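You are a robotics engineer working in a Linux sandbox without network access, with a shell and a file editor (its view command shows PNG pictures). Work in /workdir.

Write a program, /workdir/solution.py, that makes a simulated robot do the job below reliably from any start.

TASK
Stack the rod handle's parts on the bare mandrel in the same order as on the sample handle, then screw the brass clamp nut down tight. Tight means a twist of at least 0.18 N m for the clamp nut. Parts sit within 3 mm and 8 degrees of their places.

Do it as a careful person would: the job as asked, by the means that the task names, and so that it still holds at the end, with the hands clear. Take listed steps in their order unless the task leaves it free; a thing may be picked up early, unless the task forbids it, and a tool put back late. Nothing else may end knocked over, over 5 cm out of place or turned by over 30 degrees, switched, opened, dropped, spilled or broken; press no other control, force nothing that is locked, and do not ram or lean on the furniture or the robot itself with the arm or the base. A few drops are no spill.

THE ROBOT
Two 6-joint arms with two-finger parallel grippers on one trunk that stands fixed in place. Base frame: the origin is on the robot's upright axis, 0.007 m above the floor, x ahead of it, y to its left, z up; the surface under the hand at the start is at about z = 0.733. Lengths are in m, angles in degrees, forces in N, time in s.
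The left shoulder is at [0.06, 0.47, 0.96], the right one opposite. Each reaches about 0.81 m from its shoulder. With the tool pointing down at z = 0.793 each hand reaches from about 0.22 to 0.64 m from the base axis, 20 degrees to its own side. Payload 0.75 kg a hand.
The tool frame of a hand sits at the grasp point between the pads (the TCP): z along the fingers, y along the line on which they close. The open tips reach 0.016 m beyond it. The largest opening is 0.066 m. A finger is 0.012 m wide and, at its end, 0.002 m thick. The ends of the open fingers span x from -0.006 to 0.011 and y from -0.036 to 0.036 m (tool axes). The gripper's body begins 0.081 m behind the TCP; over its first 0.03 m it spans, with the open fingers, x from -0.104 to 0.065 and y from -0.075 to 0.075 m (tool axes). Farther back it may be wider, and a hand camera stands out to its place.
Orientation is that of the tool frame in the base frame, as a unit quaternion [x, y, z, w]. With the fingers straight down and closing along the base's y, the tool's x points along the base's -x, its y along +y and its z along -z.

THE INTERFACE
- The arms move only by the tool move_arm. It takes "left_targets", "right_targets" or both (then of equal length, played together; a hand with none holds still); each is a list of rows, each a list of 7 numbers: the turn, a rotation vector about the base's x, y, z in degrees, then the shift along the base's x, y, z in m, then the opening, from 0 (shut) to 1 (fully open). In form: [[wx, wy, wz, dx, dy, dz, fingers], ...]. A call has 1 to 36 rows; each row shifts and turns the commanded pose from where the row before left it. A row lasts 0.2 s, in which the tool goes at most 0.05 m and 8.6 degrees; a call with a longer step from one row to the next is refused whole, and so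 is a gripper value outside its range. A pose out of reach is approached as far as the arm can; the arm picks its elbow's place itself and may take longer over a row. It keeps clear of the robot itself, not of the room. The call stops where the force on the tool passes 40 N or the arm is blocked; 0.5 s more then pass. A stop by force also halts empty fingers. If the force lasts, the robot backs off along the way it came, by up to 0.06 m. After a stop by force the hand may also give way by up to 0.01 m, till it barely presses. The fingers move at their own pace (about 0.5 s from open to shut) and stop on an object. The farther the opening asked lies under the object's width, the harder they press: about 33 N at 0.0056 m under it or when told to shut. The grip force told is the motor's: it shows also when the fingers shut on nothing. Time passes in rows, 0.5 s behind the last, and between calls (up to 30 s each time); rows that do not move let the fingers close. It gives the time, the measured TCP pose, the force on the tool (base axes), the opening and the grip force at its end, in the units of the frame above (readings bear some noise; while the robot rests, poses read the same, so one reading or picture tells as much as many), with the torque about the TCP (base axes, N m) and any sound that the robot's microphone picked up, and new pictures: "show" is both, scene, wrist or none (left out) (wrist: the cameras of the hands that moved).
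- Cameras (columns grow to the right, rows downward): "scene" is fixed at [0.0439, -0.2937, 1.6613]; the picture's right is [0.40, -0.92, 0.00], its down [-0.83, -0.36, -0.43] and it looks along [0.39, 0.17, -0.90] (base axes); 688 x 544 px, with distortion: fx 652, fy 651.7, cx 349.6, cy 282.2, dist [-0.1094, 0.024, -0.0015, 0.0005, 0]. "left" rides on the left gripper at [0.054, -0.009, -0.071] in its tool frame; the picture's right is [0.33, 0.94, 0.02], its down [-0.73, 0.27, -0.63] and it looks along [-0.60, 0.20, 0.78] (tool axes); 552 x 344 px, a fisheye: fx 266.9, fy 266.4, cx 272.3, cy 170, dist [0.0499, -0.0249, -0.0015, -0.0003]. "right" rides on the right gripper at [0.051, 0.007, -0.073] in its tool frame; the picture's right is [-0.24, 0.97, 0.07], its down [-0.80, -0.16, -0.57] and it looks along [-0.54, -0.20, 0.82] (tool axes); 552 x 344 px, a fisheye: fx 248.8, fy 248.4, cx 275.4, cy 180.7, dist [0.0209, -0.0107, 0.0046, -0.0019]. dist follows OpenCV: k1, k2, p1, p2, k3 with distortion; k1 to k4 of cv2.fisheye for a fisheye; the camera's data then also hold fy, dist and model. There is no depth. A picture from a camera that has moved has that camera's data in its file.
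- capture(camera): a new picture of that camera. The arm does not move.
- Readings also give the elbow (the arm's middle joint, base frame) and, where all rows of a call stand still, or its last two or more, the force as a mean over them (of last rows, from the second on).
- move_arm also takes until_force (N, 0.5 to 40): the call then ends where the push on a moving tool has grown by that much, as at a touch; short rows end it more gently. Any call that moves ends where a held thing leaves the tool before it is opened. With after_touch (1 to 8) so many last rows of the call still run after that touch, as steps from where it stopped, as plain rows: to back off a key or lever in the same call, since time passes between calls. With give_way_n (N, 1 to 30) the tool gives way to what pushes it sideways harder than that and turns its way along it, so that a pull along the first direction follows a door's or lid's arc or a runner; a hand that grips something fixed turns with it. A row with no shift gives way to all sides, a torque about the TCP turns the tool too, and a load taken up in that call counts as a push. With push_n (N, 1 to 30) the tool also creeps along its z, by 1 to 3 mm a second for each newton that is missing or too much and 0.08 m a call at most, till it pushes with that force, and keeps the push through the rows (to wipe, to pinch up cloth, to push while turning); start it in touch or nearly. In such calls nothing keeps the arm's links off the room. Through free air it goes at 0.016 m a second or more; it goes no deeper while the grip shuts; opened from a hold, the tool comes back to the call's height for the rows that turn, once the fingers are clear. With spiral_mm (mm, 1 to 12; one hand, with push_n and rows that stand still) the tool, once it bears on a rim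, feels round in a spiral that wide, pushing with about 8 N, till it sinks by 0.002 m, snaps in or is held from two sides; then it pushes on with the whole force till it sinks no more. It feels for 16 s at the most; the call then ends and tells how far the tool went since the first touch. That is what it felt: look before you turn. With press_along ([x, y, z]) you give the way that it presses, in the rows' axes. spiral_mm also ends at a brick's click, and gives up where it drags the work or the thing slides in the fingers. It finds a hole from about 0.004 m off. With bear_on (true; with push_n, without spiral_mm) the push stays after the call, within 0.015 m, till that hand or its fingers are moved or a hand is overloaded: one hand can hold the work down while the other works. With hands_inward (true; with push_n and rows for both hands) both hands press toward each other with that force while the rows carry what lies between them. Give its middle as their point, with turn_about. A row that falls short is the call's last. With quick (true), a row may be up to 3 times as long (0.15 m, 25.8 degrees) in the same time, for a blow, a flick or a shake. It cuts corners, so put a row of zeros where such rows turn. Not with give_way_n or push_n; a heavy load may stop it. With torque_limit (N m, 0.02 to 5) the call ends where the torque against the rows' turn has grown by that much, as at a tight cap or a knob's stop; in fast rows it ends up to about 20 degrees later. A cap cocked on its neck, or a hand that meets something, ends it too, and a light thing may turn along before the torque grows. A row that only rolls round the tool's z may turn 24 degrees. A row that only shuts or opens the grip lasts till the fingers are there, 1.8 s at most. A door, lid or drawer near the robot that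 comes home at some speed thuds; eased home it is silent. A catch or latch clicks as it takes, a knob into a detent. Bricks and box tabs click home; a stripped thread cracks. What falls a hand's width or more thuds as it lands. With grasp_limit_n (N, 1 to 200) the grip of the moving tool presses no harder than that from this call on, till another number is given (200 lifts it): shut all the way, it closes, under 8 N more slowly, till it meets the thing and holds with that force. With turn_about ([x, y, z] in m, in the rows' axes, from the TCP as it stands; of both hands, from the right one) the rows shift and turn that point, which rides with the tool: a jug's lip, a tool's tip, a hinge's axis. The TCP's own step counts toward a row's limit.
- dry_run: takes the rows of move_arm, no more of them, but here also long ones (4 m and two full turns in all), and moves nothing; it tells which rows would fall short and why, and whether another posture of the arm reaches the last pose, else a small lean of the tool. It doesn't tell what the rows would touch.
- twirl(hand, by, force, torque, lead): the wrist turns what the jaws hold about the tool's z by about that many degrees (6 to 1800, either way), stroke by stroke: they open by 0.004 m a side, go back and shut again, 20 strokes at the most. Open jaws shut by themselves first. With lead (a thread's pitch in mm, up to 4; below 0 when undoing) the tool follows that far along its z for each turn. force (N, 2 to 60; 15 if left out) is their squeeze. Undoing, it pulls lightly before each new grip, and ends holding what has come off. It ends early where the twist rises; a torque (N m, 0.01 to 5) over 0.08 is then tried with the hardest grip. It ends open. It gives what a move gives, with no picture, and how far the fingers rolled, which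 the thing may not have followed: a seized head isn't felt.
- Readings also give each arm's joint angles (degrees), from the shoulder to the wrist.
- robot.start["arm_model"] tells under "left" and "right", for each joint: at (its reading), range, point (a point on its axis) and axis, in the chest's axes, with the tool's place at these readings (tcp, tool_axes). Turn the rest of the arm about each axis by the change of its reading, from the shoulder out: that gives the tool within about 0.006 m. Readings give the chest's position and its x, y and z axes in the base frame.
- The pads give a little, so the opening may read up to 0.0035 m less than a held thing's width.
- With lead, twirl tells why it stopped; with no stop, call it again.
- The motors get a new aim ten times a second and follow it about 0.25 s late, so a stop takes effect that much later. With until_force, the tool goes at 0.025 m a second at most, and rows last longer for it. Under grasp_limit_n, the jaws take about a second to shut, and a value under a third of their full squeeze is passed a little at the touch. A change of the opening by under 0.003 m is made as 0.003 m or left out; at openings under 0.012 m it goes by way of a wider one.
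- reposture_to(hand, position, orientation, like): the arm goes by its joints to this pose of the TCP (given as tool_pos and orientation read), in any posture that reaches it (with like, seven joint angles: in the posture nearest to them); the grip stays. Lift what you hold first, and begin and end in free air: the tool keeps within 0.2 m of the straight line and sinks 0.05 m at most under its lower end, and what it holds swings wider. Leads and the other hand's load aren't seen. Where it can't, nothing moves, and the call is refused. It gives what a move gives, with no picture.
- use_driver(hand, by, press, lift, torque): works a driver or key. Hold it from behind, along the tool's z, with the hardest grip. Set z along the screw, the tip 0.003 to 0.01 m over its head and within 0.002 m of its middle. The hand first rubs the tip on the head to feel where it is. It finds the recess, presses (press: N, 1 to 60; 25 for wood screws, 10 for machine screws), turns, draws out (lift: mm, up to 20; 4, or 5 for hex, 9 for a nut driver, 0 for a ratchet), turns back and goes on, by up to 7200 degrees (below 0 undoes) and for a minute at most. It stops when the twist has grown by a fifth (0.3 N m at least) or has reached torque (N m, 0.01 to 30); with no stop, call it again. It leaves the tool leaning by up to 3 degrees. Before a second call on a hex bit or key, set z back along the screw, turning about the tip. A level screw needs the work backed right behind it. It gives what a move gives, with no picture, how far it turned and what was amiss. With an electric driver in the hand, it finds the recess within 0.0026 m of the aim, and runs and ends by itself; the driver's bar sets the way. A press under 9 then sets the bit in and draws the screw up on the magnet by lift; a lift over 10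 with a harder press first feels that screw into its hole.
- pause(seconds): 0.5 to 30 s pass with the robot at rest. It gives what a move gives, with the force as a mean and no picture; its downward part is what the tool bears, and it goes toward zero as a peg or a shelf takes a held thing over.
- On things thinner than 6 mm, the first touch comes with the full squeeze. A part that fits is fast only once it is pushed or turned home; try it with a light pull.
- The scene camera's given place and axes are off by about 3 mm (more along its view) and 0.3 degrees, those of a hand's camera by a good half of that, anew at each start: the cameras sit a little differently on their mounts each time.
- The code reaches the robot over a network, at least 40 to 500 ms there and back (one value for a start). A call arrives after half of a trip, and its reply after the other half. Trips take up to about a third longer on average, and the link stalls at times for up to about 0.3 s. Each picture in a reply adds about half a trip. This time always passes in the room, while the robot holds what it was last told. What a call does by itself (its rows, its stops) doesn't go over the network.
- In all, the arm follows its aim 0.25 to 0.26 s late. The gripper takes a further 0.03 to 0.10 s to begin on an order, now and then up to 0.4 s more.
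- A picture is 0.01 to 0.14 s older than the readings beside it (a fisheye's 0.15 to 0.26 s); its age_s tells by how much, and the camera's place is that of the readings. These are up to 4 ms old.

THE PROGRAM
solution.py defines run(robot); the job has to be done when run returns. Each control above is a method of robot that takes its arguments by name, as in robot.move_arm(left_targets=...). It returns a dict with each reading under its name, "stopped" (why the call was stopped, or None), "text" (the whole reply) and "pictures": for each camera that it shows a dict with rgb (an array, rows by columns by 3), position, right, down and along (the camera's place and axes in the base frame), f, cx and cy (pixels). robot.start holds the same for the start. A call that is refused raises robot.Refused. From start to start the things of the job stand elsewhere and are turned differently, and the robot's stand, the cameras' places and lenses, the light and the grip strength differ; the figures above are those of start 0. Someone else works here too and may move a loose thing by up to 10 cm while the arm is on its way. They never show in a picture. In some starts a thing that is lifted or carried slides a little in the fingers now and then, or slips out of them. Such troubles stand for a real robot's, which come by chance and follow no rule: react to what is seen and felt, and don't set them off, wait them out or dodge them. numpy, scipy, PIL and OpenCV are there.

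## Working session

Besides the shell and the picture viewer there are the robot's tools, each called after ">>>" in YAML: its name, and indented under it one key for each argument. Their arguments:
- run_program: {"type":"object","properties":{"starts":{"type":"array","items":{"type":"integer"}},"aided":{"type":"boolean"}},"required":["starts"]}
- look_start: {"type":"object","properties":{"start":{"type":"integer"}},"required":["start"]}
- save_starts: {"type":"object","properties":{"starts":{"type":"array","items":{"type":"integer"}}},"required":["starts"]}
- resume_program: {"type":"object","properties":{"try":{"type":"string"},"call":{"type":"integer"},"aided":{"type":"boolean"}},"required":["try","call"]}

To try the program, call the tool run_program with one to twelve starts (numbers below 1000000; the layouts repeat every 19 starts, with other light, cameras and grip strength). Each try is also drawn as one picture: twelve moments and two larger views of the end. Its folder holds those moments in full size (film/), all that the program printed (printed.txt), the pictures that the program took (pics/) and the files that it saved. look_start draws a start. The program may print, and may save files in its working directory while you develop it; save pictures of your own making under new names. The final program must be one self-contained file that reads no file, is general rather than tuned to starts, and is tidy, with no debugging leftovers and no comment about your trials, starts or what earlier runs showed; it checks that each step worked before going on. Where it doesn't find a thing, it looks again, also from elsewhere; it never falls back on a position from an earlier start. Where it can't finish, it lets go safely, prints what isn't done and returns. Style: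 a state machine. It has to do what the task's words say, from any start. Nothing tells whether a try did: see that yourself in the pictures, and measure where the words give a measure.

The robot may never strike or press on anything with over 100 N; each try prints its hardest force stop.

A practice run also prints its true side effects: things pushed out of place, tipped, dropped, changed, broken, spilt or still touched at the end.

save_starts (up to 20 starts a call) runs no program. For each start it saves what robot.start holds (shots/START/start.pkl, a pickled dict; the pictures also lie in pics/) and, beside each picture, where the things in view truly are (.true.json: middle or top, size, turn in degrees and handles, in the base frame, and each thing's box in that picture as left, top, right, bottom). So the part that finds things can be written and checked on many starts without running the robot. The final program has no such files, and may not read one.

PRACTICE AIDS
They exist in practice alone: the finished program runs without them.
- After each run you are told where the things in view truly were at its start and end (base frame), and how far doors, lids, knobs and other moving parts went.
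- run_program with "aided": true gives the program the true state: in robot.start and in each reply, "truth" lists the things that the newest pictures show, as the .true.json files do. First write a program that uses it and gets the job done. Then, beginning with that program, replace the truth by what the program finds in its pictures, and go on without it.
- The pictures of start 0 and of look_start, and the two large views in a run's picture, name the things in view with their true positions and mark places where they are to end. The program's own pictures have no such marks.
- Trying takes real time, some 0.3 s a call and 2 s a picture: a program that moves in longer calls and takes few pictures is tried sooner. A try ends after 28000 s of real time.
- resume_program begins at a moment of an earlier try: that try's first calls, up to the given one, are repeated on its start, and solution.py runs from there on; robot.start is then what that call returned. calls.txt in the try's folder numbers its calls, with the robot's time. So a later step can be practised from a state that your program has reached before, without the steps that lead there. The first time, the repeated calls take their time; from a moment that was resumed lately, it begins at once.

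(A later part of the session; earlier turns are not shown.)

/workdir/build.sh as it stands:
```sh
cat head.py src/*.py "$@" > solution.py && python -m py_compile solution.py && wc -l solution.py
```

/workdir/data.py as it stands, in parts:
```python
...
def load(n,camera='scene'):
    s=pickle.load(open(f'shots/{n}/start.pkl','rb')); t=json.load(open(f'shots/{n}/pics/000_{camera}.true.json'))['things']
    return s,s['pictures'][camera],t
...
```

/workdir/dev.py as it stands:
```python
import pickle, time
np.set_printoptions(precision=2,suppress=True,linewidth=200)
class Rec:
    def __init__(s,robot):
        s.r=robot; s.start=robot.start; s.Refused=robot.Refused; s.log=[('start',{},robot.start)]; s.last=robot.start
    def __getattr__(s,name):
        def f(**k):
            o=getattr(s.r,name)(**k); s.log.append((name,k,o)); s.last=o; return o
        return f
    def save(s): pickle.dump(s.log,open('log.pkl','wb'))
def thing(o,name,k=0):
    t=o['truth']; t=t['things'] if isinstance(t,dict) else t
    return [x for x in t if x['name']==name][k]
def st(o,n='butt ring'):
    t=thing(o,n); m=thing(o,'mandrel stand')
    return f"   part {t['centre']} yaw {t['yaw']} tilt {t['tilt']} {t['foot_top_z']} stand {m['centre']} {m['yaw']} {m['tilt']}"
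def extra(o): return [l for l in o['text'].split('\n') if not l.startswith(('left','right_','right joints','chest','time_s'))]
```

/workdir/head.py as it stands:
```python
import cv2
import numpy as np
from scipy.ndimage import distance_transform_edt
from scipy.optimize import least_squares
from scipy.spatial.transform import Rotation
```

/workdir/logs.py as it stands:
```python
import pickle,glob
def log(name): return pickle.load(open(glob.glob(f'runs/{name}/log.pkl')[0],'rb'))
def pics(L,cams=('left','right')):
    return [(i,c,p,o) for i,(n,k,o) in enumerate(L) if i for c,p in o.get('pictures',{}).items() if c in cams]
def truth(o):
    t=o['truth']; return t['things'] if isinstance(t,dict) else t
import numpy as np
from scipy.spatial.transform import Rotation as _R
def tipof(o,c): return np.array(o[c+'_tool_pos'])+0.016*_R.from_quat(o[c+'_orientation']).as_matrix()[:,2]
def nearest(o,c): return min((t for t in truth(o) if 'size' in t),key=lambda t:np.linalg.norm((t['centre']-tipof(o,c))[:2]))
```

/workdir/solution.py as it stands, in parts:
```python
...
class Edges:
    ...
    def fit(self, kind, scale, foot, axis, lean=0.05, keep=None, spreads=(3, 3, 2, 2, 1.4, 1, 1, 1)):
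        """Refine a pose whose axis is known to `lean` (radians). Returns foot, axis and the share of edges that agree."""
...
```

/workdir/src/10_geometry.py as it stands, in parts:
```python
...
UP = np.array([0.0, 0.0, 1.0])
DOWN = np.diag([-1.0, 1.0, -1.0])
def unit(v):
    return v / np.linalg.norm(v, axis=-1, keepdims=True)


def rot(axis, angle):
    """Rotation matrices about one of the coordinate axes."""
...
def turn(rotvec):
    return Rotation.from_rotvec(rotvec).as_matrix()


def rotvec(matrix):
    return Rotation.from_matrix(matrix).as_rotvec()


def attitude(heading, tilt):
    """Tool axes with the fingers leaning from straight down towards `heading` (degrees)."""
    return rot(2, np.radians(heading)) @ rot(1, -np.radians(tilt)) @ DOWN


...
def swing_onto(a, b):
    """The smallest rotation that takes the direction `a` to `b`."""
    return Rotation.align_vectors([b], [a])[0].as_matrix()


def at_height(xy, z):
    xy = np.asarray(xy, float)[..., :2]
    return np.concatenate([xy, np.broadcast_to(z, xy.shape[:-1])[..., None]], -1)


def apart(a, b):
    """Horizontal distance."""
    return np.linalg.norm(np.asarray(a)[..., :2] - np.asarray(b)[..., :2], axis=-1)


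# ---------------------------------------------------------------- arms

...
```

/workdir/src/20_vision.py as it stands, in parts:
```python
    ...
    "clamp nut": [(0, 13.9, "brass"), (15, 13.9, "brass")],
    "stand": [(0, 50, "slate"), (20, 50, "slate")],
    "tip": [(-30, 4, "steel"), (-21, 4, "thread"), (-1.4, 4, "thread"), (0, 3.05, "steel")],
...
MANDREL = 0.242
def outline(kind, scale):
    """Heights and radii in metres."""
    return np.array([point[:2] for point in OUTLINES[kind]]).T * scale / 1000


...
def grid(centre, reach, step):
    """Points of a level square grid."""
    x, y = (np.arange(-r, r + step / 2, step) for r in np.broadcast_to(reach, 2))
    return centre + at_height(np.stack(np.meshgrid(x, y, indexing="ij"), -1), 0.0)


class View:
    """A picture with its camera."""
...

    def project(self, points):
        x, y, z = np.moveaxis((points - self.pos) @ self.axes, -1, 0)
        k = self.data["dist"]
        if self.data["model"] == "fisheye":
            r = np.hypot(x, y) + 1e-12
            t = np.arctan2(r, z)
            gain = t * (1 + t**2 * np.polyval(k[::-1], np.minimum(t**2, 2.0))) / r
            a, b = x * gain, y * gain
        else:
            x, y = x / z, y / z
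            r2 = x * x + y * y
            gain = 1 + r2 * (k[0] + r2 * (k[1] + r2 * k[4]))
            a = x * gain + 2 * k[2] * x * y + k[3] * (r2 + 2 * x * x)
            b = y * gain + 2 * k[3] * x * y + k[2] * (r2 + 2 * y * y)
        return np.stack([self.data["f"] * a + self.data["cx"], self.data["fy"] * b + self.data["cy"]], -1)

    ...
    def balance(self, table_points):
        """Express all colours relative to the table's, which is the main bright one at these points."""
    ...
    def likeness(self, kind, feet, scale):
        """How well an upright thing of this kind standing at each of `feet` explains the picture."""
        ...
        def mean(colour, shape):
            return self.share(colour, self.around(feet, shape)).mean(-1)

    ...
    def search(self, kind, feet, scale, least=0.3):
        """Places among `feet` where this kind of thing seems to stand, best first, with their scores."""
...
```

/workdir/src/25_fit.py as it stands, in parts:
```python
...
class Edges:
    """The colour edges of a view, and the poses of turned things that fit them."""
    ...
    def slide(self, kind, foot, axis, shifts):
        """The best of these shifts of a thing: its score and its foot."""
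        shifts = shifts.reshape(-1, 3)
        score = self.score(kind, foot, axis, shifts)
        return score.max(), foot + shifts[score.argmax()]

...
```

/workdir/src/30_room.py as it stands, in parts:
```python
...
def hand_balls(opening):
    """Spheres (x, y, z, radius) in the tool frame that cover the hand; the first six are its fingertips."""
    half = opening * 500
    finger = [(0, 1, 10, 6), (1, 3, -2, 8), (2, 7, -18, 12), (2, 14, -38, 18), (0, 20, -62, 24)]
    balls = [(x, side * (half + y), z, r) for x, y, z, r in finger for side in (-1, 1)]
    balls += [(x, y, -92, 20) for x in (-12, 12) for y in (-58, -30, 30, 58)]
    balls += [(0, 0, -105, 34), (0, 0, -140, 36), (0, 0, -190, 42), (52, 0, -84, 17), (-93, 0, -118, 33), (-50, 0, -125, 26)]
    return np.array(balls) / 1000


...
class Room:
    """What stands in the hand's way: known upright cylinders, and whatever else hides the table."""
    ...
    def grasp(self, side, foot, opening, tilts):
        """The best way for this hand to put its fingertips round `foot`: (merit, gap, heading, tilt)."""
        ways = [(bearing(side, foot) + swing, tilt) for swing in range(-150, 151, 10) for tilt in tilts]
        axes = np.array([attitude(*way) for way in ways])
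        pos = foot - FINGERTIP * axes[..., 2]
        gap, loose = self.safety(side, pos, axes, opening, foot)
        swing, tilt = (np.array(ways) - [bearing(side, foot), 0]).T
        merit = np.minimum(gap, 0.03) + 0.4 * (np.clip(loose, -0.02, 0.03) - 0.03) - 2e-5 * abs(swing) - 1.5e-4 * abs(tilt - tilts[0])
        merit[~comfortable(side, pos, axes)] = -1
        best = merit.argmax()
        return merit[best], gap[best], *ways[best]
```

```bash
cd /workdir && python - <<'E'
s=open('src/10_geometry.py').read()
a=s.index('# ---------------------------------------------------------------- arms')
open('src/10_geometry.py','w').write(s[:a].rstrip()+'\n')
s=open('src/30_room.py').read()
s=s.replace("return np.array(balls) / 1000","return np.array(balls) / 1000 - [0, 0, FINGERTIP, 0]").replace("pos = foot - FINGERTIP * axes[..., 2]","pos = np.broadcast_to(foot, (len(ways), 3))")
open('src/30_room.py','w').write(s)
s=open('src/20_vision.py').read()
s=s.replace('"stand": [(0, 50, "slate"), (20, 50, "slate")]','"stand": [(0, 50, "slate"), (18, 50, "slate")]')
s=s.replace('''    def project(self, points):''','''    def swing(self, rotation, pivot):
        """Correct the camera's pose by a rotation about `pivot`."""
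        self.pos, self.axes = pivot + rotation @ (self.pos - pivot), rotation @ self.axes
        return self

    def project(self, points):''')
open('src/20_vision.py','w').write(s)
E
cat > src/28_arm.py <<'E'


# ---------------------------------------------------------------- arms
# A hand's position is that of the point midway between its fingertips.

SHOULDER = {"left": np.array([0.06, 0.47, 0.96]), "right": np.array([0.06, -0.47, 0.96])}
UPPER_ARM, FOREARM, HAND, ELBOW_SET = 0.30585, 0.3, 0.2157, np.radians(11.23)
TOOL_IN_WRIST = np.array([[0, 0, 1.0], [0, 1, 0], [-1, 0, 0]])
JOINT_PLAY = np.radians([0.22, 2.3, 0.8, 0.25, 0.4, 0.4])  # command travel that friction swallows
REACH = 0.596  # of the wrist from the shoulder, with the elbow still bent a little
FINGERTIP = 0.016  # beyond the TCP
WIDEST = 0.066


def forward(side, q):
    """Hand position and tool axes for joint angles."""
    swing = rot(2, q[..., 0])
    upper = swing @ rot(1, q[..., 1] + ELBOW_SET)
    fore = swing @ rot(1, q[..., 1] + q[..., 2] - np.pi / 2)
    hand = fore @ rot(0, q[..., 3]) @ rot(1, q[..., 4]) @ rot(0, q[..., 5])
    pos = SHOULDER[side] + UPPER_ARM * upper[..., 2] + FOREARM * fore[..., 0] + HAND * hand[..., 0]
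    return pos, hand @ TOOL_IN_WRIST


def inverse(side, pos, axes):
    """Elbow-up joint angles for hand poses."""
    wrist = pos - HAND * axes[..., 2] - SHOULDER[side]
    swing = np.arctan2(wrist[..., 1], wrist[..., 0])
    cos_bend = ((wrist**2).sum(-1) - UPPER_ARM**2 - FOREARM**2) / (2 * UPPER_ARM * FOREARM)
    bend = np.arccos(np.clip(cos_bend, -1, 1))
    lean = np.arctan2(np.hypot(wrist[..., 0], wrist[..., 1]), wrist[..., 2])
    lean = lean - np.arctan2(FOREARM * np.sin(bend), UPPER_ARM + FOREARM * np.cos(bend))
    fore = rot(2, swing) @ rot(1, lean + bend - np.pi / 2)
    m = np.swapaxes(fore, -1, -2) @ axes @ TOOL_IN_WRIST.T
    return np.stack([swing, lean - ELBOW_SET, bend + ELBOW_SET,
                     np.arctan2(m[..., 1, 0], -m[..., 2, 0]),
                     np.arccos(np.clip(m[..., 0, 0], -1, 1)),
                     np.arctan2(m[..., 0, 1], m[..., 0, 2])], -1)


def stretch(side, pos, axes):
    """The wrist's distance from the shoulder."""
    return np.linalg.norm(pos - HAND * axes[..., 2] - SHOULDER[side], axis=-1)


def within_reach(side, pos, axes):
    """The tool axes, leaned outwards as far as it takes to reach `pos`."""
    out = pos - SHOULDER[side]
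    far = np.linalg.norm(out, axis=-1)
    allowed = np.arccos(np.clip((far**2 + HAND**2 - REACH**2) / (2 * far * HAND), -1, 1))
    excess = np.arccos(np.clip((axes[..., 2] * out).sum(-1) / far, -1, 1)) - allowed
    return turn(unit(np.cross(axes[..., 2], out)) * np.maximum(excess, 0)[..., None]) @ axes


def bearing(side, pos):
    return np.degrees(np.arctan2(*(pos - SHOULDER[side])[1::-1]))


class Halted(Exception):
    """The robot ended a move early."""


class Arm:
    """One arm: follows its commanded pose and allows for the friction in its joints."""

    def __init__(self, robot, side):
        self.robot, self.side = robot, side
        self.read(robot.start)
        self.aim, self.aim_axes = self.pos + FINGERTIP * (DOWN - self.axes)[:, 2], DOWN
        self.way = np.zeros(2)  # heading and tilt
        self.level = np.eye(3)  # turns directions as they are read into true ones
        self.middle = 0.0  # the tool y at which the camera sees the jaws meet
        self.opening = WIDEST
        self.slack = np.zeros(6)
        self.strain = 0.0  # how much lower the hand would be, were it not resting on something

    def read(self, reply):
        side = self.side
        self.reply = reply
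        self.axes = Rotation.from_quat(reply[f"{side}_orientation"]).as_matrix()
        self.pos = np.array(reply[f"{side}_tool_pos"]) + FINGERTIP * self.axes[:, 2]
        self.width = reply[f"{side}_grip_width"]
        mirror = np.array([-1, 1, 1, -1, 1, -1]) if side == "left" else 1
        self.q = np.radians(np.delete(reply[f"{side}_joint angles"], 2)) * mirror

    def view(self):
        return View(self.reply["pictures"][self.side]).swing(self.level, self.pos)

    def relevel(self, view, upright, *points):
        """Learn that what `view` shows as `upright` is plumb. Corrects the view and returns the corrected points."""
        rotation = swing_onto(upright, UP)
        self.level = rotation @ self.level
        view.swing(rotation, self.pos)
        return [self.pos + rotation @ (point - self.pos) for point in points]

    def posed(self, pos, way):
        """The axes to command at `pos` for a true heading and tilt."""
        return within_reach(self.side, pos, self.level.T @ attitude(*way))

    def trace(self, poses):
        """The commanded poses, one for each row, that lead through `poses`."""
        pos, axes, out = self.aim, self.aim_axes, []
        for goal, goal_axes, step in poses:
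            spin = rotvec(goal_axes @ axes.T)
            n = int(max(1, np.ceil(np.linalg.norm(goal - pos) / step), np.ceil(np.degrees(np.linalg.norm(spin)) / 8)))
            out += [(pos + (goal - pos) * k / n, turn(spin * k / n) @ axes) for k in range(1, n + 1)]
            pos, axes = goal, goal_axes
        return out

    def foresee(self, rows):
        """Where the hand will come to rest after these rows, and the slack left in each joint."""
        aims = inverse(self.side, np.array([self.aim] + [r[0] for r in rows]),
                       np.array([self.aim_axes] + [r[1] for r in rows]))
        slack = self.slack
        for change in np.diff(aims, axis=0):
            slack = np.clip(slack + change, -JOINT_PLAY / 2, JOINT_PLAY / 2)
        q = self.q + aims[-1] - aims[0] - (slack - self.slack)
        return self.pos - self.strain * UP + forward(self.side, q)[0] - forward(self.side, self.q)[0], slack

    def play(self, rows, look=False, rest=2, **options):
        """Send rows to the robot, followed by `rest` rows in which the arm settles."""
        self.slack = self.foresee(rows)[1]
        rows = rows + [rows[-1]] * rest
        while rows:
            batch, rows = rows[:36], rows[36:]
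            targets = []
            for pos, axes in batch:
                shift = pos - self.aim - FINGERTIP * (axes - self.aim_axes)[:, 2]
                step = [*np.degrees(rotvec(axes @ self.aim_axes.T)), *shift, self.opening / WIDEST]
                targets.append([float(v) for v in step])
                self.aim, self.aim_axes = pos, axes
            shown = {"show": "wrist"} if look and not rows else {}
            self.read(self.robot.move_arm(**{f"{self.side}_targets": targets}, **shown, **options))
            if self.reply["stopped"]:
                self.aim, self.aim_axes, self.slack, self.strain = self.pos, self.axes, np.zeros(6), 0.0
                raise Halted(self.reply["stopped"])

    def go(self, goal, axes=None, via=(), step=0.025, **options):
        """Move so that the reading, not merely the command, ends at `goal`."""
        axes = self.aim_axes if axes is None else axes
        aim = self.aim + goal - self.pos
        for _ in range(16):
            rows = self.trace([*via, (aim, axes, step)])
            miss = goal - self.foresee(rows)[0]
            if np.linalg.norm(miss) < 3e-5:
                break
            aim = aim + 0.8 * miss
        self.play(rows, **options)
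        self.strain = 0.0

    def travel(self, goal, way, ceiling, **options):
        """Rise to `ceiling`, cross over while turning to `way`, and come down on `goal`."""
        start, end = at_height(self.aim, max(ceiling, self.aim[2])), at_height(goal, max(ceiling, goal[2]))
        corners = [np.append(self.aim, self.way), np.append(start, self.way), np.append(end, way), np.append(goal, way)]
        via = []
        for a, b in zip(corners, corners[1:]):
            count = int(np.ceil(max(np.linalg.norm((b - a)[:3]) / 0.04, np.linalg.norm((b - a)[3:]) / 7)))
            via += [(p[:3], self.posed(p[:3], p[3:]), 0.045) for p in np.linspace(a, b, count + 1)[1:]]
        self.way = np.array(way, float)
        self.go(goal, self.posed(goal, way), via[:-1], **options)

    def sink(self, spot, step=0.003):
        """Feel the way down to `spot` in small steps. Returns whether something stopped the hand on the way."""
        while self.pos[2] > spot[2] + step / 3:
            before, strain = self.pos[2], self.strain
            self.go(at_height(spot, before - strain - step))
            lost = step - (before - self.pos[2])
            self.strain = max(strain + lost, 0.0) if lost > 0.4 * step else 0.0
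            if self.strain > 1.4 * step and lost > 0.7 * step:
                return True
        return False

    def stay(self, **options):
        self.play([(self.aim, self.aim_axes)], **options)

    def grip(self, opening, **options):
        self.opening = float(opening)
        self.stay(**options)
E
cat > src/40_job.py <<'E'


# ---------------------------------------------------------------- the job

PARK = {"left": np.array([0.24, 0.54, 1.04]), "right": np.array([0.24, -0.54, 1.04])}
NUDGES = [(0, 0), (0, 0), (1, 0), (-1, 0), (0, 1), (0, -1), (2, 0), (-2, 0), (1, 1), (-1, -1), (1, -1), (-1, 1), (3, 0), (-3, 0)]


def crossing(origins, points):
    """The point nearest to the lines from `origins` through `points`."""
    across = np.array([np.eye(3) - np.outer(d, d) for d in unit(np.array(points) - origins)])
    return np.linalg.solve(across.sum(0), np.einsum("nij,nj->i", across, origins))


class Job:
    def __init__(self, robot):
        self.robot = robot
        self.arms = {side: Arm(robot, side) for side in SHOULDER}
        self.table, self.scale = 0.738, 0.955
        self.stacked = []
        self.gauged = False
        self.bias = np.zeros(3)

    @property
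    def ceiling(self):
        return self.table + 0.3

    def size(self, kind):
        z, r = outline(kind, self.scale)
        return z[-1], r.max()

    def park(self, arm):
        if np.linalg.norm(arm.pos - PARK[arm.side]) > 0.03:
            arm.travel(PARK[arm.side], (0, 0), self.ceiling, rest=0)

    def look(self, arm, around):
        """The hand camera's newest picture, its colours balanced on the table near `around`."""
        view = arm.view()
        view.balance(grid(at_height(around, self.table), 0.08, 0.004))
        return view, Edges(view, self.scale)

    # ------------------------------------------------------------ the mandrel

    def posture(self, arm, tip):
        """The most upright way in which this hand can hover over the tip, and the height to hover at."""
        for tilt in range(45):
            way, hover = (bearing(arm.side, tip), tilt), max(0.046 - 0.0015 * tilt, 0.024)
            if stretch(arm.side, tip + hover * UP, arm.level.T @ attitude(*way)) < REACH - 0.004:
                break
        return way, hover

    def find_foot(self, view, edges, near):
        """Where the stand's foot is in a hand camera's view, or None."""
        for _, foot in view.search("stand", grid(at_height(near, self.table), 0.05, 0.003), self.scale, 0.15)[:1]:
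            foot, _, agree = edges.fit("stand", foot, UP, lean=0.01)
            if agree > 0.35:
                return foot
        return None

    def inspect_mandrel(self):
        """Find the tip and the true vertical by looking at the mandrel from several places."""
        tip = self.stand + MANDREL * self.scale * UP
        arm = self.worker = min(self.arms.values(), key=lambda a: apart(SHOULDER[a.side], tip))
        arm.opening = WIDEST
        way, hover = self.posture(arm, tip)
        leans = grid(np.zeros(3), 0.026, 0.0005)
        for shifts in ([(0, -12, 10), (0, 12, 5)], [(0, 0, 0), (0, -24, -8), (0, 24, -12), (0, 0, -16)]):
            way, hover = self.posture(arm, tip)
            looks, votes = [], 0
            for i, shift in enumerate(shifts):
                place = tip + hover * UP + rot(2, np.radians(way[0])) @ shift * [0.001, 0.001, hover / 30]
                arm.go(place, look=True) if i else arm.travel(place, way, max(self.ceiling, place[2] + 0.02), look=True)
                view, edges = self.look(arm, tip)
                foot = self.find_foot(view, edges, tip)
                if foot is not None:
                    score = edges.score("tip", foot + MANDREL * self.scale * UP, UP, leans.reshape(-1, 3))
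                    votes = votes + cv2.dilate(score.reshape(leans.shape[:2]), np.ones((5, 5)))
                    looks.append((view, edges, foot))
            if len(looks) < len(shifts) * 0.7:
                return self.survey
            rod = MANDREL * self.scale * UP + leans.reshape(-1, 3)[votes.argmax()]
            tips = [self.fit_tip(edges, foot + rod, 0.002)[1] for _, edges, foot in looks]
            rod = np.mean(tips, 0) - np.mean([foot for _, _, foot in looks], 0)
            tip, = arm.relevel(view, unit(rod), np.mean(tips, 0))
            leans = grid(np.zeros(3), 0.012, 0.0005)
            print("inspect", np.degrees(unit(rod)[:2]), tip * 1000, way)
        view.swing(swing_onto(UP, unit(rod)), arm.pos)
        eyes = np.array([view.pos for view, _, _ in looks])
        self.tip = crossing(eyes, tips)
        gain = (eyes[:, 2].mean() - self.tip[2]) / (eyes[:, 2].mean() - tip[2])
        self.scale *= gain
        self.way, self.hover, self.plumb = way, hover, arm.level
        print("tip", self.tip * 1000, "scale", self.scale, np.degrees(rotvec(arm.level)))
        return self.read_sample

    @staticmethod
    def fit_tip(edges, near, reach):
        """The tip's score and place, within `reach` of `near` and at its height."""
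        score, tip = edges.slide("tip", near, UP, grid(np.zeros(3), reach, 0.0003))
        return score, edges.fit("tip", tip, UP, lean=1e-4, rise=1e-5, spreads=(1, 1, 0.8))[0]

    # ------------------------------------------------------------ picking a part

    def grasp_point(self, arm, foot):
        """Where the fingertips go so that the fingers lie across the part's middle."""
        across = min(self.size(self.kind)[0] / 2, 0.02) * np.tan(np.radians(arm.way[1]))
        return foot + rot(2, np.radians(arm.way[0])) @ [across, -arm.middle, 0]

    def find_part(self, arm, near, reach):
        """Look for the wanted part on the table near `near`. Returns the view, the part's foot and its axis, or None."""
        view, edges = self.look(arm, near)
        found = view.search(self.kind, grid(near, reach, 0.002), self.scale, 0.2)
        for _, foot in sorted(found, key=lambda f: apart(f[1], near) - 0.05 * f[0]):
            foot, axis, agree = edges.fit(self.kind, foot, UP, lean=0.05)
            like = view.likeness(self.kind, foot[None], self.scale)[0]
            print("   part", (foot - arm.pos) * 1000, np.degrees(axis[:2]), round(agree, 2), round(like, 2))
            if agree > 0.4 and like > 0.3 and abs(foot[2] - near[2]) < 0.02:
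                return view, foot, axis
        return None

    def approach(self):
        """Come down over the part in steps, looking at it from each."""
        arm, (height, radius) = self.hand, self.size(self.kind)
        arm.opening = 2 * radius + 0.016
        arm.travel(self.target + (height + 0.065) * UP, self.grasp_way, self.ceiling, look=True)
        far = self.find_part(arm, self.target, 0.03)
        if not far:
            return self.part_missing
        before = arm.pos
        arm.go(self.grasp_point(arm, far[1]) + (height + 0.012) * UP, look=True)
        near = self.find_part(arm, far[1], 0.012)
        if not near:
            return self.part_missing
        view, foot, axis = near
        moved = before - arm.pos
        upright = swing_onto(unit(moved), unit(moved + foot - far[1])) @ UP
        foot, = arm.relevel(view, unit(upright + axis * height / 0.015), foot)
        goal = self.grasp_point(arm, foot)
        axes = arm.posed(goal, arm.way)
        arm.go(goal + 0.005 * UP, axes, via=[(at_height(arm.aim + goal - arm.pos, arm.aim[2] - 0.004), axes, 0.02)], look=True)
        self.target = foot
        return self.grasp

    def grasp(self):
        """Centre the open fingers on the part, set them on the table and close them."""
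        arm, radius = self.hand, self.size(self.kind)[1]
        seen = self.find_part(arm, self.target, 0.008)
        if not seen:
            return self.part_missing
        foot = seen[1]
        arm.sink(self.grasp_point(arm, foot) - 0.01 * UP)
        print("   touch", (arm.pos - foot) * 1000, arm.strain)
        arm.grip(0.0, look=True)
        axes = arm.level @ arm.axes
        self.held = (foot - arm.pos) @ axes * [1, 0, 1] + [0, arm.middle, 0], UP @ axes
        if abs(arm.width + 0.003 - 2 * radius) > 0.004 or not self.find_held(arm, Edges(arm.view(), self.scale)):
            arm.grip(2 * radius + 0.016)
            return self.part_missing
        arm.middle = self.held[0][1]
        return self.thread if arm is self.worker and arm.way[1] == self.way[1] else self.relay

    def find_held(self, arm, edges):
        """Measure anew how the part sits between the fingers. Returns its foot and axis, or None."""
        axes = arm.level @ arm.axes
        foot, axis = arm.pos + axes @ self.held[0], axes @ self.held[1]
        _, foot = edges.slide(self.kind, foot, axis, grid(np.zeros(3), 0.004, 0.0005))
        foot, axis, agree = edges.fit(self.kind, foot, axis, lean=0.05)
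        self.held = (foot - arm.pos) @ axes, axis @ axes
        print("   held", self.held[0] * 1000, np.degrees(axis[:2]), round(agree, 2), arm.width)
        return (foot, axis) if agree > 0.3 else None

    # ------------------------------------------------------------ threading a part on

    def thread(self):
        """Hold the part over the tip, and lower it until the rod is in its bore."""
        arm, (height, radius) = self.worker, self.size(self.kind)
        arm.level = self.plumb
        ahead = rot(2, np.radians(self.way[0]))
        depth = 0.004 if self.kind == "clamp nut" else min(0.006 + height / 4, 0.016)
        arm.travel(self.tip - attitude(*self.way) @ self.held[0] + self.hover * UP, self.way, self.ceiling + 0.01, look=True)
        for attempt, nudge in enumerate(NUDGES):
            for _ in range(2):
                edges = Edges(arm.view(), self.scale)
                held = self.find_held(arm, edges)
                score, tip = self.fit_tip(edges, self.tip, 0.003)
                print("   tip", (tip - self.tip) @ ahead * 1000, round(score, 2))
                self.tip = tip
                contact = arm.pos + self.tip - held[0]
                if self.gauged:
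                    break
                aside = contact + ahead @ [0.007, 0, 0]
                arm.go(aside + 0.006 * UP)
                arm.sink(aside - 0.008 * UP)
                gain = 1 + (arm.pos[2] - contact[2]) / (edges.view.pos[2] - held[0][2])
                print("   gauge", (arm.pos - contact) @ ahead * 1000, arm.strain, self.scale * gain)
                self.scale *= gain
                self.gauged = True
                arm.go(contact + (self.hover + 0.012) * UP, rest=0)
                arm.go(contact + self.hover * UP, look=True)
            contact = contact + ahead @ [*nudge, 0] * 0.001
            arm.go(contact + 0.012 * UP)
            arm.go(contact + 0.005 * UP)
            arm.sink(contact + 0.001 * UP)
            print("   above", (arm.pos - contact) @ ahead * 1000)
            stopped = arm.sink(contact - depth * UP)
            print("  ", self.kind, attempt, "STOPPED" if stopped else "IN", (arm.pos - contact) @ ahead * 1000)
            if not stopped:
                break
            self.gauged = attempt > 0
            arm.go(contact + (self.hover + 0.012) * UP, rest=0)
            arm.go(contact + self.hover * UP, look=True)
        arm.grip(2 * radius + 0.012)
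        arm.go(contact + self.hover * UP, look=True)
        return self.check_stack
E
cat > exp.py <<'E'
TRUE={'butt ring':('butt ring',0),'blue ring':('trim ring',0),'long cork':('long cork grip',0),'burl ring':('burl ring',0),'red ring':('trim ring',1),'reel seat':('rod reel seat',0),'blue ring2':('trim ring',2),'short cork':('short cork grip',0),'burl ring2':('burl ring',1),'winding check':('winding check',0),'clamp nut':('clamp nut',0)}
NAMES=[v[0] for v in TRUE.values()]
for n in ('survey','read_sample','part_missing','relay','check_stack'):
    if not hasattr(Job,n): setattr(Job,n,n)
def run(robot):
    r=Rec(robot); j=Job(r)
    try:
        for a in j.arms.values(): j.park(a)
        o=r.capture(camera='scene'); T=o['truth']; T=T['things'] if isinstance(T,dict) else T
        t=thing(o,'mandrel stand'); z0=t['foot_top_z'][0]; print('true scale',t['size'][2]/0.242); v=View(o['pictures']['scene'])
        v.bare=lambda: np.ones(v.rgb.shape[:2],np.uint8)
        j.stand=at_height(t['centre'],j.table); j.inspect_mandrel(); j.table=j.tip[2]-MANDREL*j.scale; print('table',j.table,z0)
        todo={k:thing(o,*n) for k,n in TRUE.items()}
        for k in list(todo):
            t=todo[k]; j.kind=k.rstrip('2'); f=at_height(t['centre'],j.table)
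            posts=[(*x['centre'][:2],x['size'][0]/2,x['size'][2]+z0) for x in todo.values()]
            for x in T:
                if x['name'] in('mandrel stand','sample rod handle'): posts+=[(*x['centre'][:2],0.049,z0+0.021),(*x['centre'][:2],0.015,z0+0.24)]
                if x['name']=='water bottle': posts+=[(*x['centre'][:2],0.033,z0+0.215)]
            room=Room(v,z0,posts); room.clutter[:]=1
            m,gap,*way=room.grasp(j.worker.side,f,0.044,[j.way[1]])
            if m<0.008: continue
            print(k,np.round(way)); j.hand,j.target,j.grasp_way=j.worker,f,way
            state=j.approach
            while callable(state): state=state()
            print('->',state,len(r.log)-1,[(x['name'],x['foot_top_z']) for x in (r.last['truth']['things'] if isinstance(r.last['truth'],dict) else r.last['truth']) if x['name']==t['name'] and apart(x['centre'],j.stand)<0.02] if 'truth' in r.last else '')
            if state=='check_stack': del todo[k]
        j.park(j.worker)
    finally: r.save()
E
python - <<'E'
s=open('/workdir/dev.py').read()
s=s.replace("    def save(s): pickle.dump(s.log,open('log.pkl','wb'))","""    def save(s):
        out=[]
        for n,k,o in s.log:
            o=dict(o); o['pictures']={c:{**p,'rgb':cv2.imencode('.jpg',np.asarray(p['rgb']),[cv2.IMWRITE_JPEG_QUALITY,97,cv2.IMWRITE_JPEG_SAMPLING_FACTOR,cv2.IMWRITE_JPEG_SAMPLING_FACTOR_444])[1]} for c,p in o.get('pictures',{}).items()}; out.append((n,k,o))
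        pickle.dump(out,open('log.pkl','wb'))""")
open('/workdir/dev.py','w').write(s)
s=open('/workdir/logs.py').read()
s=s.replace("def log(name): return pickle.load(open(glob.glob(f'runs/{name}/log.pkl')[0],'rb'))","""import cv2
def log(name):
    L=pickle.load(open(glob.glob(f'runs/{name}/log.pkl')[0],'rb'))
    for n,k,o in L:
        for p in o.get('pictures',{}).values():
            if p['rgb'].ndim<3: p['rgb']=cv2.imdecode(p['rgb'],1)
    return L""")
open('/workdir/logs.py','w').write(s)
E
sh build.sh dev.py exp.py
```

```text
868 solution.py
```

>>> run_program:
  starts: [0]
  aided: true

```text
start 0: the program crashed; ended at 464 s after 265 calls; force stops 1, the hardest at 40 N; side effects: none; picture: runs/016_start0/film.png
truly, at the start (base frame, m): mandrel stand middle [0.412, -0.026, 0.845], turned -83.0 degrees; butt ring middle [0.222, -0.181, 0.739], turned -4.0 degrees; trim ring middle [0.259, 0.012, 0.737], turned 38.0 degrees; long cork grip middle [0.342, -0.15, 0.755], turned -107.0 degrees; burl ring middle [0.437, -0.159, 0.738], turned 164.0 degrees; trim ring middle [0.332, -0.299, 0.737], turned 5.0 degrees; rod reel seat middle [0.389, -0.217, 0.761], turned 69.0 degrees; trim ring middle [0.331, -0.247, 0.737], turned -32.0 degrees; short cork grip middle [0.28, 0.068, 0.745], turned 4.0 degrees; burl ring middle [0.269, 0.115, 0.738], turned 107.0 degrees; winding check middle [0.323, 0.004, 0.737], turned -147.0 degrees; clamp nut middle [0.312, -0.053, 0.74], turned -22.0 degrees; sample rod handle middle [0.409, 0.091, 0.847], turned -101.0 degrees; lid middle [0.541, -0.097, 0.943], turned -94.0 degrees; water bottle middle [0.541, -0.097, 0.839], turned -94.0 degrees; spooler plug middle [0.579, 0.016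, 0.795], turned -96.0 degrees
truly, at the end (base frame, m): mandrel stand middle [0.412, -0.026, 0.845], turned -82.0 degrees; butt ring middle [0.411, -0.026, 0.76], turned -98.0 degrees; trim ring middle [0.404, -0.129, 0.737], turned 51.0 degrees; long cork grip middle [0.411, -0.025, 0.789], turned -46.0 degrees; burl ring middle [0.411, -0.025, 0.817], turned 1.0 degrees; trim ring middle [0.332, -0.299, 0.737], turned 5.0 degrees; rod reel seat middle [0.389, -0.217, 0.761], turned 69.0 degrees; trim ring middle [0.331, -0.247, 0.737], turned -32.0 degrees; short cork grip middle [0.28, 0.068, 0.745], turned 4.0 degrees; burl ring middle [0.269, 0.115, 0.738], turned 107.0 degrees; winding check middle [0.323, 0.004, 0.737], turned -147.0 degrees; clamp nut middle [0.312, -0.053, 0.74], turned -22.0 degrees; soaking tub middle [0.538, -0.231, 0.768], turned -96.0 degrees; water bottle middle [0.541, -0.097, 0.839], turned -94.0 degrees; jog button middle [0.541, -0.561, 0.809], slid to -0.0 (shut 0.0, open 0.004); power switch middle [0.54, -0.562, 0.835], turned to 12.0 degrees (shut -12.0, open 12.0)
truly, parts that move: power switch turns from -12 (shut) to 12 (open) degrees: 12 at the start, 12 to 12 on the way, 12 at the end; jog button slides from 0 (shut) to 4 (open) mm: -0 at the start, -0 to -0 on the way, -0 at the end; speed dial turns from 0 (shut) to 240 (open) degrees: 0 at the start, 0 to 0 on the way, 0 at the end
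1.2 ] [0.43 0.04] 0.78 0.0248
   tip [-0.03  0.39 -0.  ] 0.64
   above [-0.07 -0.42  4.03]
   long cork 0 STOPPED [ 0.01 -0.31  4.03]
   held [ 2.59  0.27 -1.25] [1.12 0.87] 0.79 0.0248
   tip [-0.18  0.09  0.  ] 0.54
   gauge [7.04 0.04 4.03] 0.005925247528276828 0.9132836663028581
   held [ 0.21 -0.23  3.3 ] [1.64 1.58] 0.8 0.0248
   tip [-0.04  0.21 -0.  ] 0.54
   above [ 0.35  0.1  -0.69]
   long cork 1 IN [  0.04   0.62 -15.59]
-> check_stack 229 [('long cork grip', [0.766, 0.811])]
burl ring [-80.  10.]
   part [ -0.04  -4.9  -75.92] [ 0.18 -0.36] 1.0 0.92
   part [  1.09  -2.81 -24.12] [ 0.2  -0.89] 0.97 0.92
   part [ 0.86  2.44 -5.81] [-0.56 -0.63] 0.95 0.9
   touch [ 0.91 -1.55  2.8 ] 0.005996299183359971
   held [ 1.25 -0.27  2.86] [-0.18  0.12] 0.82 0.0246
   held [ 0.7  -0.24  3.63] [1.52 0.67] 0.82 0.0246
   tip [ 0.59 -0.15 -0.  ] 0.57
   above [-0.04 -0.57 -1.09]
   burl ring 0 STOPPED [ 0.06 -0.51 -1.17]
   held [ 1.1  -0.39  3.62] [2.68 1.04] 0.76 0.0246
   tip [-1.5   0.07 -0.  ] 0.49
   gauge [ 8.11  0.52 -1.19] 0.0062231332240453244 0.9004085670340588
   held [ 1.71 -0.09  2.23] [4.03 3.13] 0.79 0.0246
   tip [ 0.95  0.32 -0.  ] 0.48
   above [-0.34 -0.04  0.57]
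   burl ring 1 IN [-0.88  0.   -8.73]
-> check_stack 260 [('burl ring', [0.811, 0.822])]
red ring [82. 10.]
   part [  7.03   9.74 -83.83] [-0.58 -0.31] 0.86 0.89
   part [ -2.54  -6.24 -12.61] [-1.19 -0.65] 0.95 0.94
   part [ 2.2   2.25 -5.  ] [-1.43  0.98] 0.92 0.92
Traceback (most recent call last):
  File "solution.py", line 864, in run
    while callable(state): state=state()
                                 ~~~~~^^
  File "solution.py", line 755, in grasp
    arm.sink(self.grasp_point(arm, foot) - 0.01 * UP)
    ~~~~~~~~^^^^^^^^^^^^^^^^^^^^^^^^^^^^^^^^^^^^^^^^^
  File "solution.py", line 521, in sink
    self.go(at_height(spot, before - strain - step))
    ~~~~~~~^^^^^^^^^^^^^^^^^^^^^^^^^^^^^^^^^^^^^^^^^
  File "solution.py", line 503, in go
    self.play(rows, **options)
    ~~~~~~~~~^^^^^^^^^^^^^^^^^
  File "solution.py", line 491, in play
    raise Halted(self.reply["stopped"])
<run_path>.Halted: stopped in row 3 (right hand): the force on the tool passed its limit at 40 N (the readings are from after the stop); the commanded pose is now the measured one
```

```bash
cd /workdir; head -c 9000 runs/016_start0/printed.txt | head -120
```

```text
true scale 0.9297520661157025
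inspect [ 4.54 -0.81] [416.95 -32.36 957.58] (np.float64(51.592872707594246), 9)
inspect [ 0.12 -0.75] [415.15 -31.76 959.13] (np.float64(50.7982091371262), 10)
tip [414.2  -32.43 961.14] scale 0.9359844160132234 [-1.56 -4.67  0.03]
table 0.7346311428286295 0.733
butt ring [171.  10.]
   part [ -6.73   1.77 -86.66] [ 1.46 -0.41] 1.0 0.88
   part [  2.96   0.01 -23.78] [0.53 0.8 ] 0.99 0.94
   part [ 1.59  0.82 -7.58] [-1.94  1.04] 0.93 0.8
   touch [-1.32  0.04  7.59] 0.006010119143818099
   held [-0.14 -0.99  9.46] [0.78 0.47] 0.9 0.0246
   held [-0.32 -1.2   9.77] [0.58 2.32] 0.7 0.0246
   tip [ 0.41 -0.98 -0.  ] 0.36
   gauge [ 8.15  0.16 -0.05] 0.0044090656189152925 0.9354275350121981
   held [ 0.12 -0.93  9.35] [1.1  4.25] 0.73 0.0246
   tip [-0.42  0.11 -0.  ] 0.48
   above [-0.92  0.78  1.6 ]
   butt ring 0 STOPPED [ 0.14 -0.   -6.38]
   held [ 0.19 -1.13  9.1 ] [1.75 4.74] 0.74 0.0246
   tip [-3.14  0.61 -0.  ] 0.46
   gauge [ 7.33 -0.23 -6.36] 0.006014028525903043 0.87092552702735
   held [ 3.63 -0.45  2.4 ] [1.9  4.64] 0.74 0.0246
   tip [-1.13  0.54 -0.  ] 0.44
   above [-0.42  0.72  0.97]
   butt ring 1 STOPPED [0.02 0.83 0.18]
   held [ 3.81 -0.5   2.43] [1.53 4.28] 0.7 0.0246
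   tip [-0.35 -0.33 -0.  ] 0.4
   above [-0.16  0.03  0.67]
   butt ring 2 STOPPED [ 0.29 -0.13 -0.21]
   held [ 3.48 -0.21  2.57] [0.82 4.14] 0.74 0.0246
   tip [ 4.15 -0.67 -0.  ] 0.47
   above [-0.72 -0.14 -0.32]
   butt ring 3 STOPPED [-0.33 -0.1  -0.51]
   held [ 3.53 -0.71  2.28] [0.48 3.88] 0.73 0.0246
   tip [ 0.29 -0.85  0.  ] 0.54
   above [ 0.5  -0.1   1.56]
   butt ring 4 IN [ 0.51  0.19 -9.16]
-> check_stack 72 [('butt ring', [0.753, 0.766])]
blue ring [138.  10.]
   part [  3.21  -0.96 -67.19] [ 0.22 -0.07] 0.94 0.93
   part [  1.18   0.58 -20.21] [0.08 0.35] 0.89 0.92
   part [ 1.36  1.88 -4.22] [-1.17 -0.15] 0.86 0.93
   touch [0.71 1.21 0.71] 0.005592643814348203
   held [ 0.61 -0.25  1.18] [-0.79 -0.28] 0.83 0.0246
   held [0.86 0.1  0.39] [-0.61  1.1 ] 0.89 0.0246
   tip [0.44 0.63 0.  ] 0.58
   above [ 0.38 -0.66  2.8 ]
   blue ring 0 STOPPED [ 0.4  -0.51  2.72]
   held [ 0.72 -0.08  0.58] [0.13 1.88] 0.9 0.0246
   tip [-0.2 -0.   0. ] 0.54
   gauge [ 7.68 -0.84 -0.11] 0.006210014021686078 0.8698076095795568
   held [ 0.29 -0.23  2.16] [9.05 9.62] 0.87 0.0246
   tip [-1.82  0.18  0.  ] 0.55
   above [0.57 0.58 1.53]
   blue ring 1 STOPPED [0.53 0.49 1.36]
   held [1.58 0.39 0.4 ] [10.7  11.18] 0.92 0.0246
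   tip [ 1.46  0.42 -0.  ] 0.53
   above [ 0.08 -0.62  1.01]
   blue ring 2 STOPPED [ 0.66 -0.11  0.62]
   held [1.6  0.13 0.1 ] [11.66 12.55] 0.89 0.0246
   tip [ 0.03 -0.74  0.  ] 0.54
   above [0.64 0.12 1.38]
   blue ring 3 STOPPED [0.4  0.22 1.29]
   held [1.46 0.15 0.14] [11.78 12.35] 0.89 0.0246
   tip [ 0.08  0.43 -0.  ] 0.54
   above [-0.36  0.15  0.56]
   blue ring 4 STOPPED [-0.31 -0.05  0.18]
   held [ 1.56 -0.23 -0.47] [12.15 12.76] 0.89 0.0246
   tip [ 0.29 -0.39 -0.  ] 0.58
   above [0.12 0.84 2.56]
   blue ring 5 STOPPED [0.22 1.01 1.67]
   held [ 1.8  -0.23  0.  ] [11.91 12.42] 0.9 0.0246
   tip [-0.6   0.14 -0.  ] 0.54
   above [ 0.07 -0.15  1.13]
   blue ring 6 STOPPED [ 0.22 -0.07  1.06]
   held [1.64 0.2  0.04] [11.8  12.25] 0.89 0.0246
   tip [-0.4  -0.28 -0.  ] 0.55
   above [ 0.02 -0.4   3.32]
   blue ring 7 STOPPED [ 0.21 -0.32  3.23]
   held [ 1.76  0.08 -0.28] [12.42 13.22] 0.9 0.0246
   tip [ 0.94  0.66 -0.  ] 0.56
   above [ 0.37 -0.26  1.37]
   blue ring 8 STOPPED [ 0.69 -0.45  1.27]
   held [1.47 0.09 0.11] [11.97 12.64] 0.91 0.0246
   tip [-0.43 -1.   -0.  ] 0.52
   above [0.05 0.4  2.6 ]
   blue ring 9 STOPPED [0.13 0.39 2.51]
   held [ 1.6   0.27 -0.03] [11.69 12.21] 0.9 0.0246
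   tip [ 0.02  0.71 -0.  ] 0.55
   above [ 0.27 -0.45  1.61]
   blue ring 10 STOPPED [ 0.46 -0.25  1.52]
   held [ 1.62 -0.06 -0.17] [11.36 11.81] 0.91 0.0246
   tip [ 0.34 -0.57  0.  ] 0.55
   above [-0.35  0.86  0.61]
   blue ring 11 STOPPED [0.16 0.38 0.12]
   held [1.75 0.05 0.03] [12.03 12.64] 0.89 0.0246
   tip [-0.22  0.28  0.  ] 0.51
   above [ 0.69 -0.15  1.23]
   blue ring 12 STOPPED [ 0.64 -0.23  0.93]
   held [ 3.29 -0.03  1.67] [12.16 13.51] 0.9 0.0246
   tip [ 0.19 -0.42  0.  ] 0.52
   above [-0.07  0.18  3.67]
   blue ring 13 STOPPED [0.27 0.25 3.49]
-> check_stack 193 []
long cork [-1. 10.]
   part [   2.11   -7.39 -100.55] [0.2  0.96] 0.9 0.77
   part [ -0.85   0.12 -56.19] [-0.28  1.12] 0.86 0.76
   part [-0.98  2.09 -7.55] [-0.93  0.66] 0.92 0.67
   touch [ 3.47  0.8  -2.74] 0.005593993860717345
   held [ 2.26 -0.09 -2.62] [-1.3   0.18] 0.75 0.0248
   held [ 2.34 -0.03 -1.2 ] [0.43 0.04] 0.78 0.0248
   tip [-0.03  0.39 -0.  ] 0.64
   above [-0.07 -0.42  4.03]
   long cork 0 STOPPED [ 0.01 -0.31  4.03]
   held [ 2.59  0.27 -1.25] [1.12 0.87] 0.79 0.0248
   tip [-0.18  0.09  0.  ] 0.54
   gauge [7.04 0.04 4.03] 0.005925247528276828 0.9132836663028581
   held [ 0.21 -0.23  3.3 ] [1.64 1.58] 0.8 0.0248
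   tip [-0.04  0.21 -0.  ] 0.54
   above [ 0.35  0.1  -0.69]
```

```bash
cd /workdir && cat > calls.py <<'E'
import sys; from logs import *
np.set_printoptions(precision=1,suppress=True,linewidth=220)
def calls(name,a,b):
    L=pickle.load(open(f'runs/{name}/log.pkl','rb'))
    for i in range(a,min(b+1,len(L))):
        n,k,o=L[i]
        if n!='move_arm': print(i,n); continue
        h='left' if 'left_targets' in k else 'right'; R=np.array(k[h+'_targets'])
        print(i,len(R),'d',R[:,3:6].sum(0)*1000,'w',R[:,:3].sum(0).round(0),'p',tipof(o,h)*1000,'q',np.delete(o[h+'_joint angles'],2),'F',np.round(o[h+'_force']),'Mz',o[h+'_moment'][2],'g',round(o[h+'_grip_width']*1000,1),(o['stopped'] or '')[:60],*[l for l in o['text'].split('\n') if 'heard' in l])
if __name__=='__main__':
    for r in sys.argv[2:]: calls(sys.argv[1],*map(int,r.split('-')))
E
python calls.py 016_start0 10-32 261-266
```

```text
10 29 d [-192.4 -149.7 -173.7] w [ 10.  -3. 119.] p [ 222.3 -182.1  819.9] q [  51.9   15.1  118.3   16.4   55.1 -129.6] F [0. 1. 3.] Mz 0.08 g 44.0 
11 5 d [ -7.9   0.1 -60.7] w [0. 0. 0.] p [ 214.5 -180.9  758.1] q [  53.    23.7  120.8   19.7   44.2 -133.1] F [1. 1. 2.] Mz 0.03 g 44.0 
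12 4 d [  7.5   4.4 -17. ] w [-0.  1.  0.] p [ 215.9 -181.4  742.3] q [  52.3   27.1  119.6   20.9   43.6 -135.6] F [ -8. -10.  14.] Mz -0.02 g 42.9 
13 3 d [-0.6  1.5 -3. ] w [0. 0. 0.] p [ 216.  -181.1  742.3] q [  52.3   27.2  119.5   20.9   43.7 -135.7] F [ -7. -13.  22.] Mz 0.04 g 42.4 
14 3 d [ 0.4  0.6 -3.1] w [0. 0. 0.] p [ 216.2 -180.5  742.3] q [  52.3   27.2  119.5   21.1   43.7 -135.9] F [-11. -18.  30.] Mz -0.07 g 41.6 
15 3 d [0. 0. 0.] w [0. 0. 0.] p [ 218.  -174.3  741.8] q [  52.5   27.6  118.8   21.6   43.2 -136.1] F [-6. -5. 18.] Mz 0.11 g 24.6 
16 31 d [194.8 145.1 256.5] w [ -10.    2. -120.] p [416.9 -30.2 981.6] q [48.9 41.6 38.8  5.3 92.5 -1. ] F [3. 4. 3.] Mz 0.01 g 24.6 
17 3 d [-0.9  3.6 -5.7] w [0. 0. 0.] p [418.  -29.3 978.8] q [48.9 41.6 39.4  5.2 91.7 -1. ] F [3. 2. 3.] Mz -0.01 g 24.6 
18 3 d [-0.4  1.3 -3. ] w [0. 0. 0.] p [417.9 -28.6 977. ] q [49.  41.8 39.4  5.2 91.6 -1. ] F [-3. -4.  0.] Mz 0.0 g 24.6 
19 3 d [-0.3  0.6 -2.5] w [0. 0. 0.] p [418.7 -26.8 975.6] q [49.  42.  39.4  5.2 91.1 -1. ] F [1. 1. 2.] Mz 0.05 g 24.6 
20 3 d [-1.5 -1.7  3.9] w [0. 0. 0.] p [417.  -27.9 972.3] q [49.1 41.9 40.   5.2 91.1 -1. ] F [4. 4. 3.] Mz 0.05 g 24.6 
21 3 d [ 2.9 -0.7 -5.2] w [0. 0. 0.] p [418.1 -27.  970.7] q [49.1 42.  40.3  5.2 90.5 -1. ] F [3. 3. 3.] Mz 0.01 g 24.6 
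22 3 d [-0.6 -1.1  0.8] w [0. 0. 0.] p [418.2 -27.  970.7] q [49.1 42.  40.3  5.2 90.5 -1. ] F [2. 2. 2.] Mz -0.01 g 24.6 
23 2 d [-4.1 -4.9 43.8] w [0. 0. 0.] p [ 415.4  -32.4 1015.6] q [ 49.   43.7  28.3   5.2 100.5  -0.5] F [ -8. -10.  -4.] Mz 0.01 g 24.6 
24 3 d [-5.3 -1.8  1.9] w [0. 0. 0.] p [412.2 -33.6 999.3] q [49.1 43.6 31.6  5.2 99.4 -0.3] F [10. 10.  4.] Mz 0.03 g 24.6 
25 3 d [  2.8  -1.2 -14.9] w [0. 0. 0.] p [413.8 -34.1 980.4] q [48.9 42.6 37.1  5.2 95.3 -0.7] F [10. 12.  4.] Mz 0.0 g 24.6 
26 3 d [-1.8  2.1 -5. ] w [0. 0. 0.] p [413.7 -34.  975.4] q [48.9 42.2 38.7  5.2 94.  -0.7] F [10. 12.  3.] Mz 0.0 g 24.6 
27 3 d [-0.2  0.7 -3. ] w [0. 0. 0.] p [412.3 -33.5 972. ] q [49.1 41.9 40.   5.2 93.1 -0.7] F [11. 12.  4.] Mz 0.0 g 24.6 
28 3 d [ 2.9 -0.9 -4.5] w [0. 0. 0.] p [412.7 -32.9 968.3] q [49.1 41.9 40.7  5.2 92.3 -0.8] F [10. 12.  3.] Mz -0.03 g 24.6 
29 3 d [ 0.9 -0.3 -2.6] w [0. 0. 0.] p [413.1 -32.4 966.5] q [49.1 41.9 41.   5.2 91.9 -0.8] F [ 9. 11.  3.] Mz 0.03 g 24.6 
30 3 d [ 0.4 -0.9 -1.8] w [0. 0. 0.] p [412.7 -33.4 964.2] q [49.1 41.5 42.3  5.2 91.1 -1. ] F [10. 12.  4.] Mz -0.02 g 24.6 
31 3 d [ 0.8  0.2 -3.6] w [0. 0. 0.] p [413.6 -33.1 964.1] q [49.  41.3 42.5  5.2 90.7 -1.2] F [ 8. 11.  5.] Mz -0.02 g 24.6 
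32 3 d [-0.1 -0.2 -2.4] w [0. 0. 0.] p [413.6 -33.2 964.1] q [49.  40.6 44.   5.2 89.4 -1.2] F [10. 12.  5.] Mz 0.05 g 24.6 
261 18 d [ -82.4 -270.8 -199. ] w [ 2. -1. 31.] p [ 330.8 -298.9  812. ] q [ 24.   10.  127.8  18.4  42.4 -71.5] F [1. 1. 3.] Mz 0.04 g 41.6 
262 5 d [ 10.9  13.  -62.5] w [0. 0. 0.] p [ 338.8 -290.2  747.9] q [ 24.8  22.4 126.2  23.2  32.8 -76.5] F [-3. -2.  2.] Mz 0.07 g 41.6 
263 4 d [ -8.6 -12.7  -9.6] w [ 3. -1. -0.] p [ 335.3 -298.2  740.6] q [ 22.   22.4 130.   33.   28.5 -89.2] F [2. 1. 3.] Mz 0.07 g 41.6 
264 3 d [ 5.9  6.4 -1. ] w [0. 0. 0.] p [ 335.6 -298.2  739.4] q [ 22.1  22.8 129.5  32.2  29.  -87.4] F [-13. -12.  18.] Mz -0.36 g 40.5 
265 3 d [ 2.3  3.2 -3.1] w [0. 0. 0.] p [ 335.7 -298.   739.5] q [ 22.   23.  129.2  31.9  29.4 -86.6] F [-2. -1. 10.] Mz -0.12 g 40.5 stopped in row 3 (right hand): the force on the tool passed 
```

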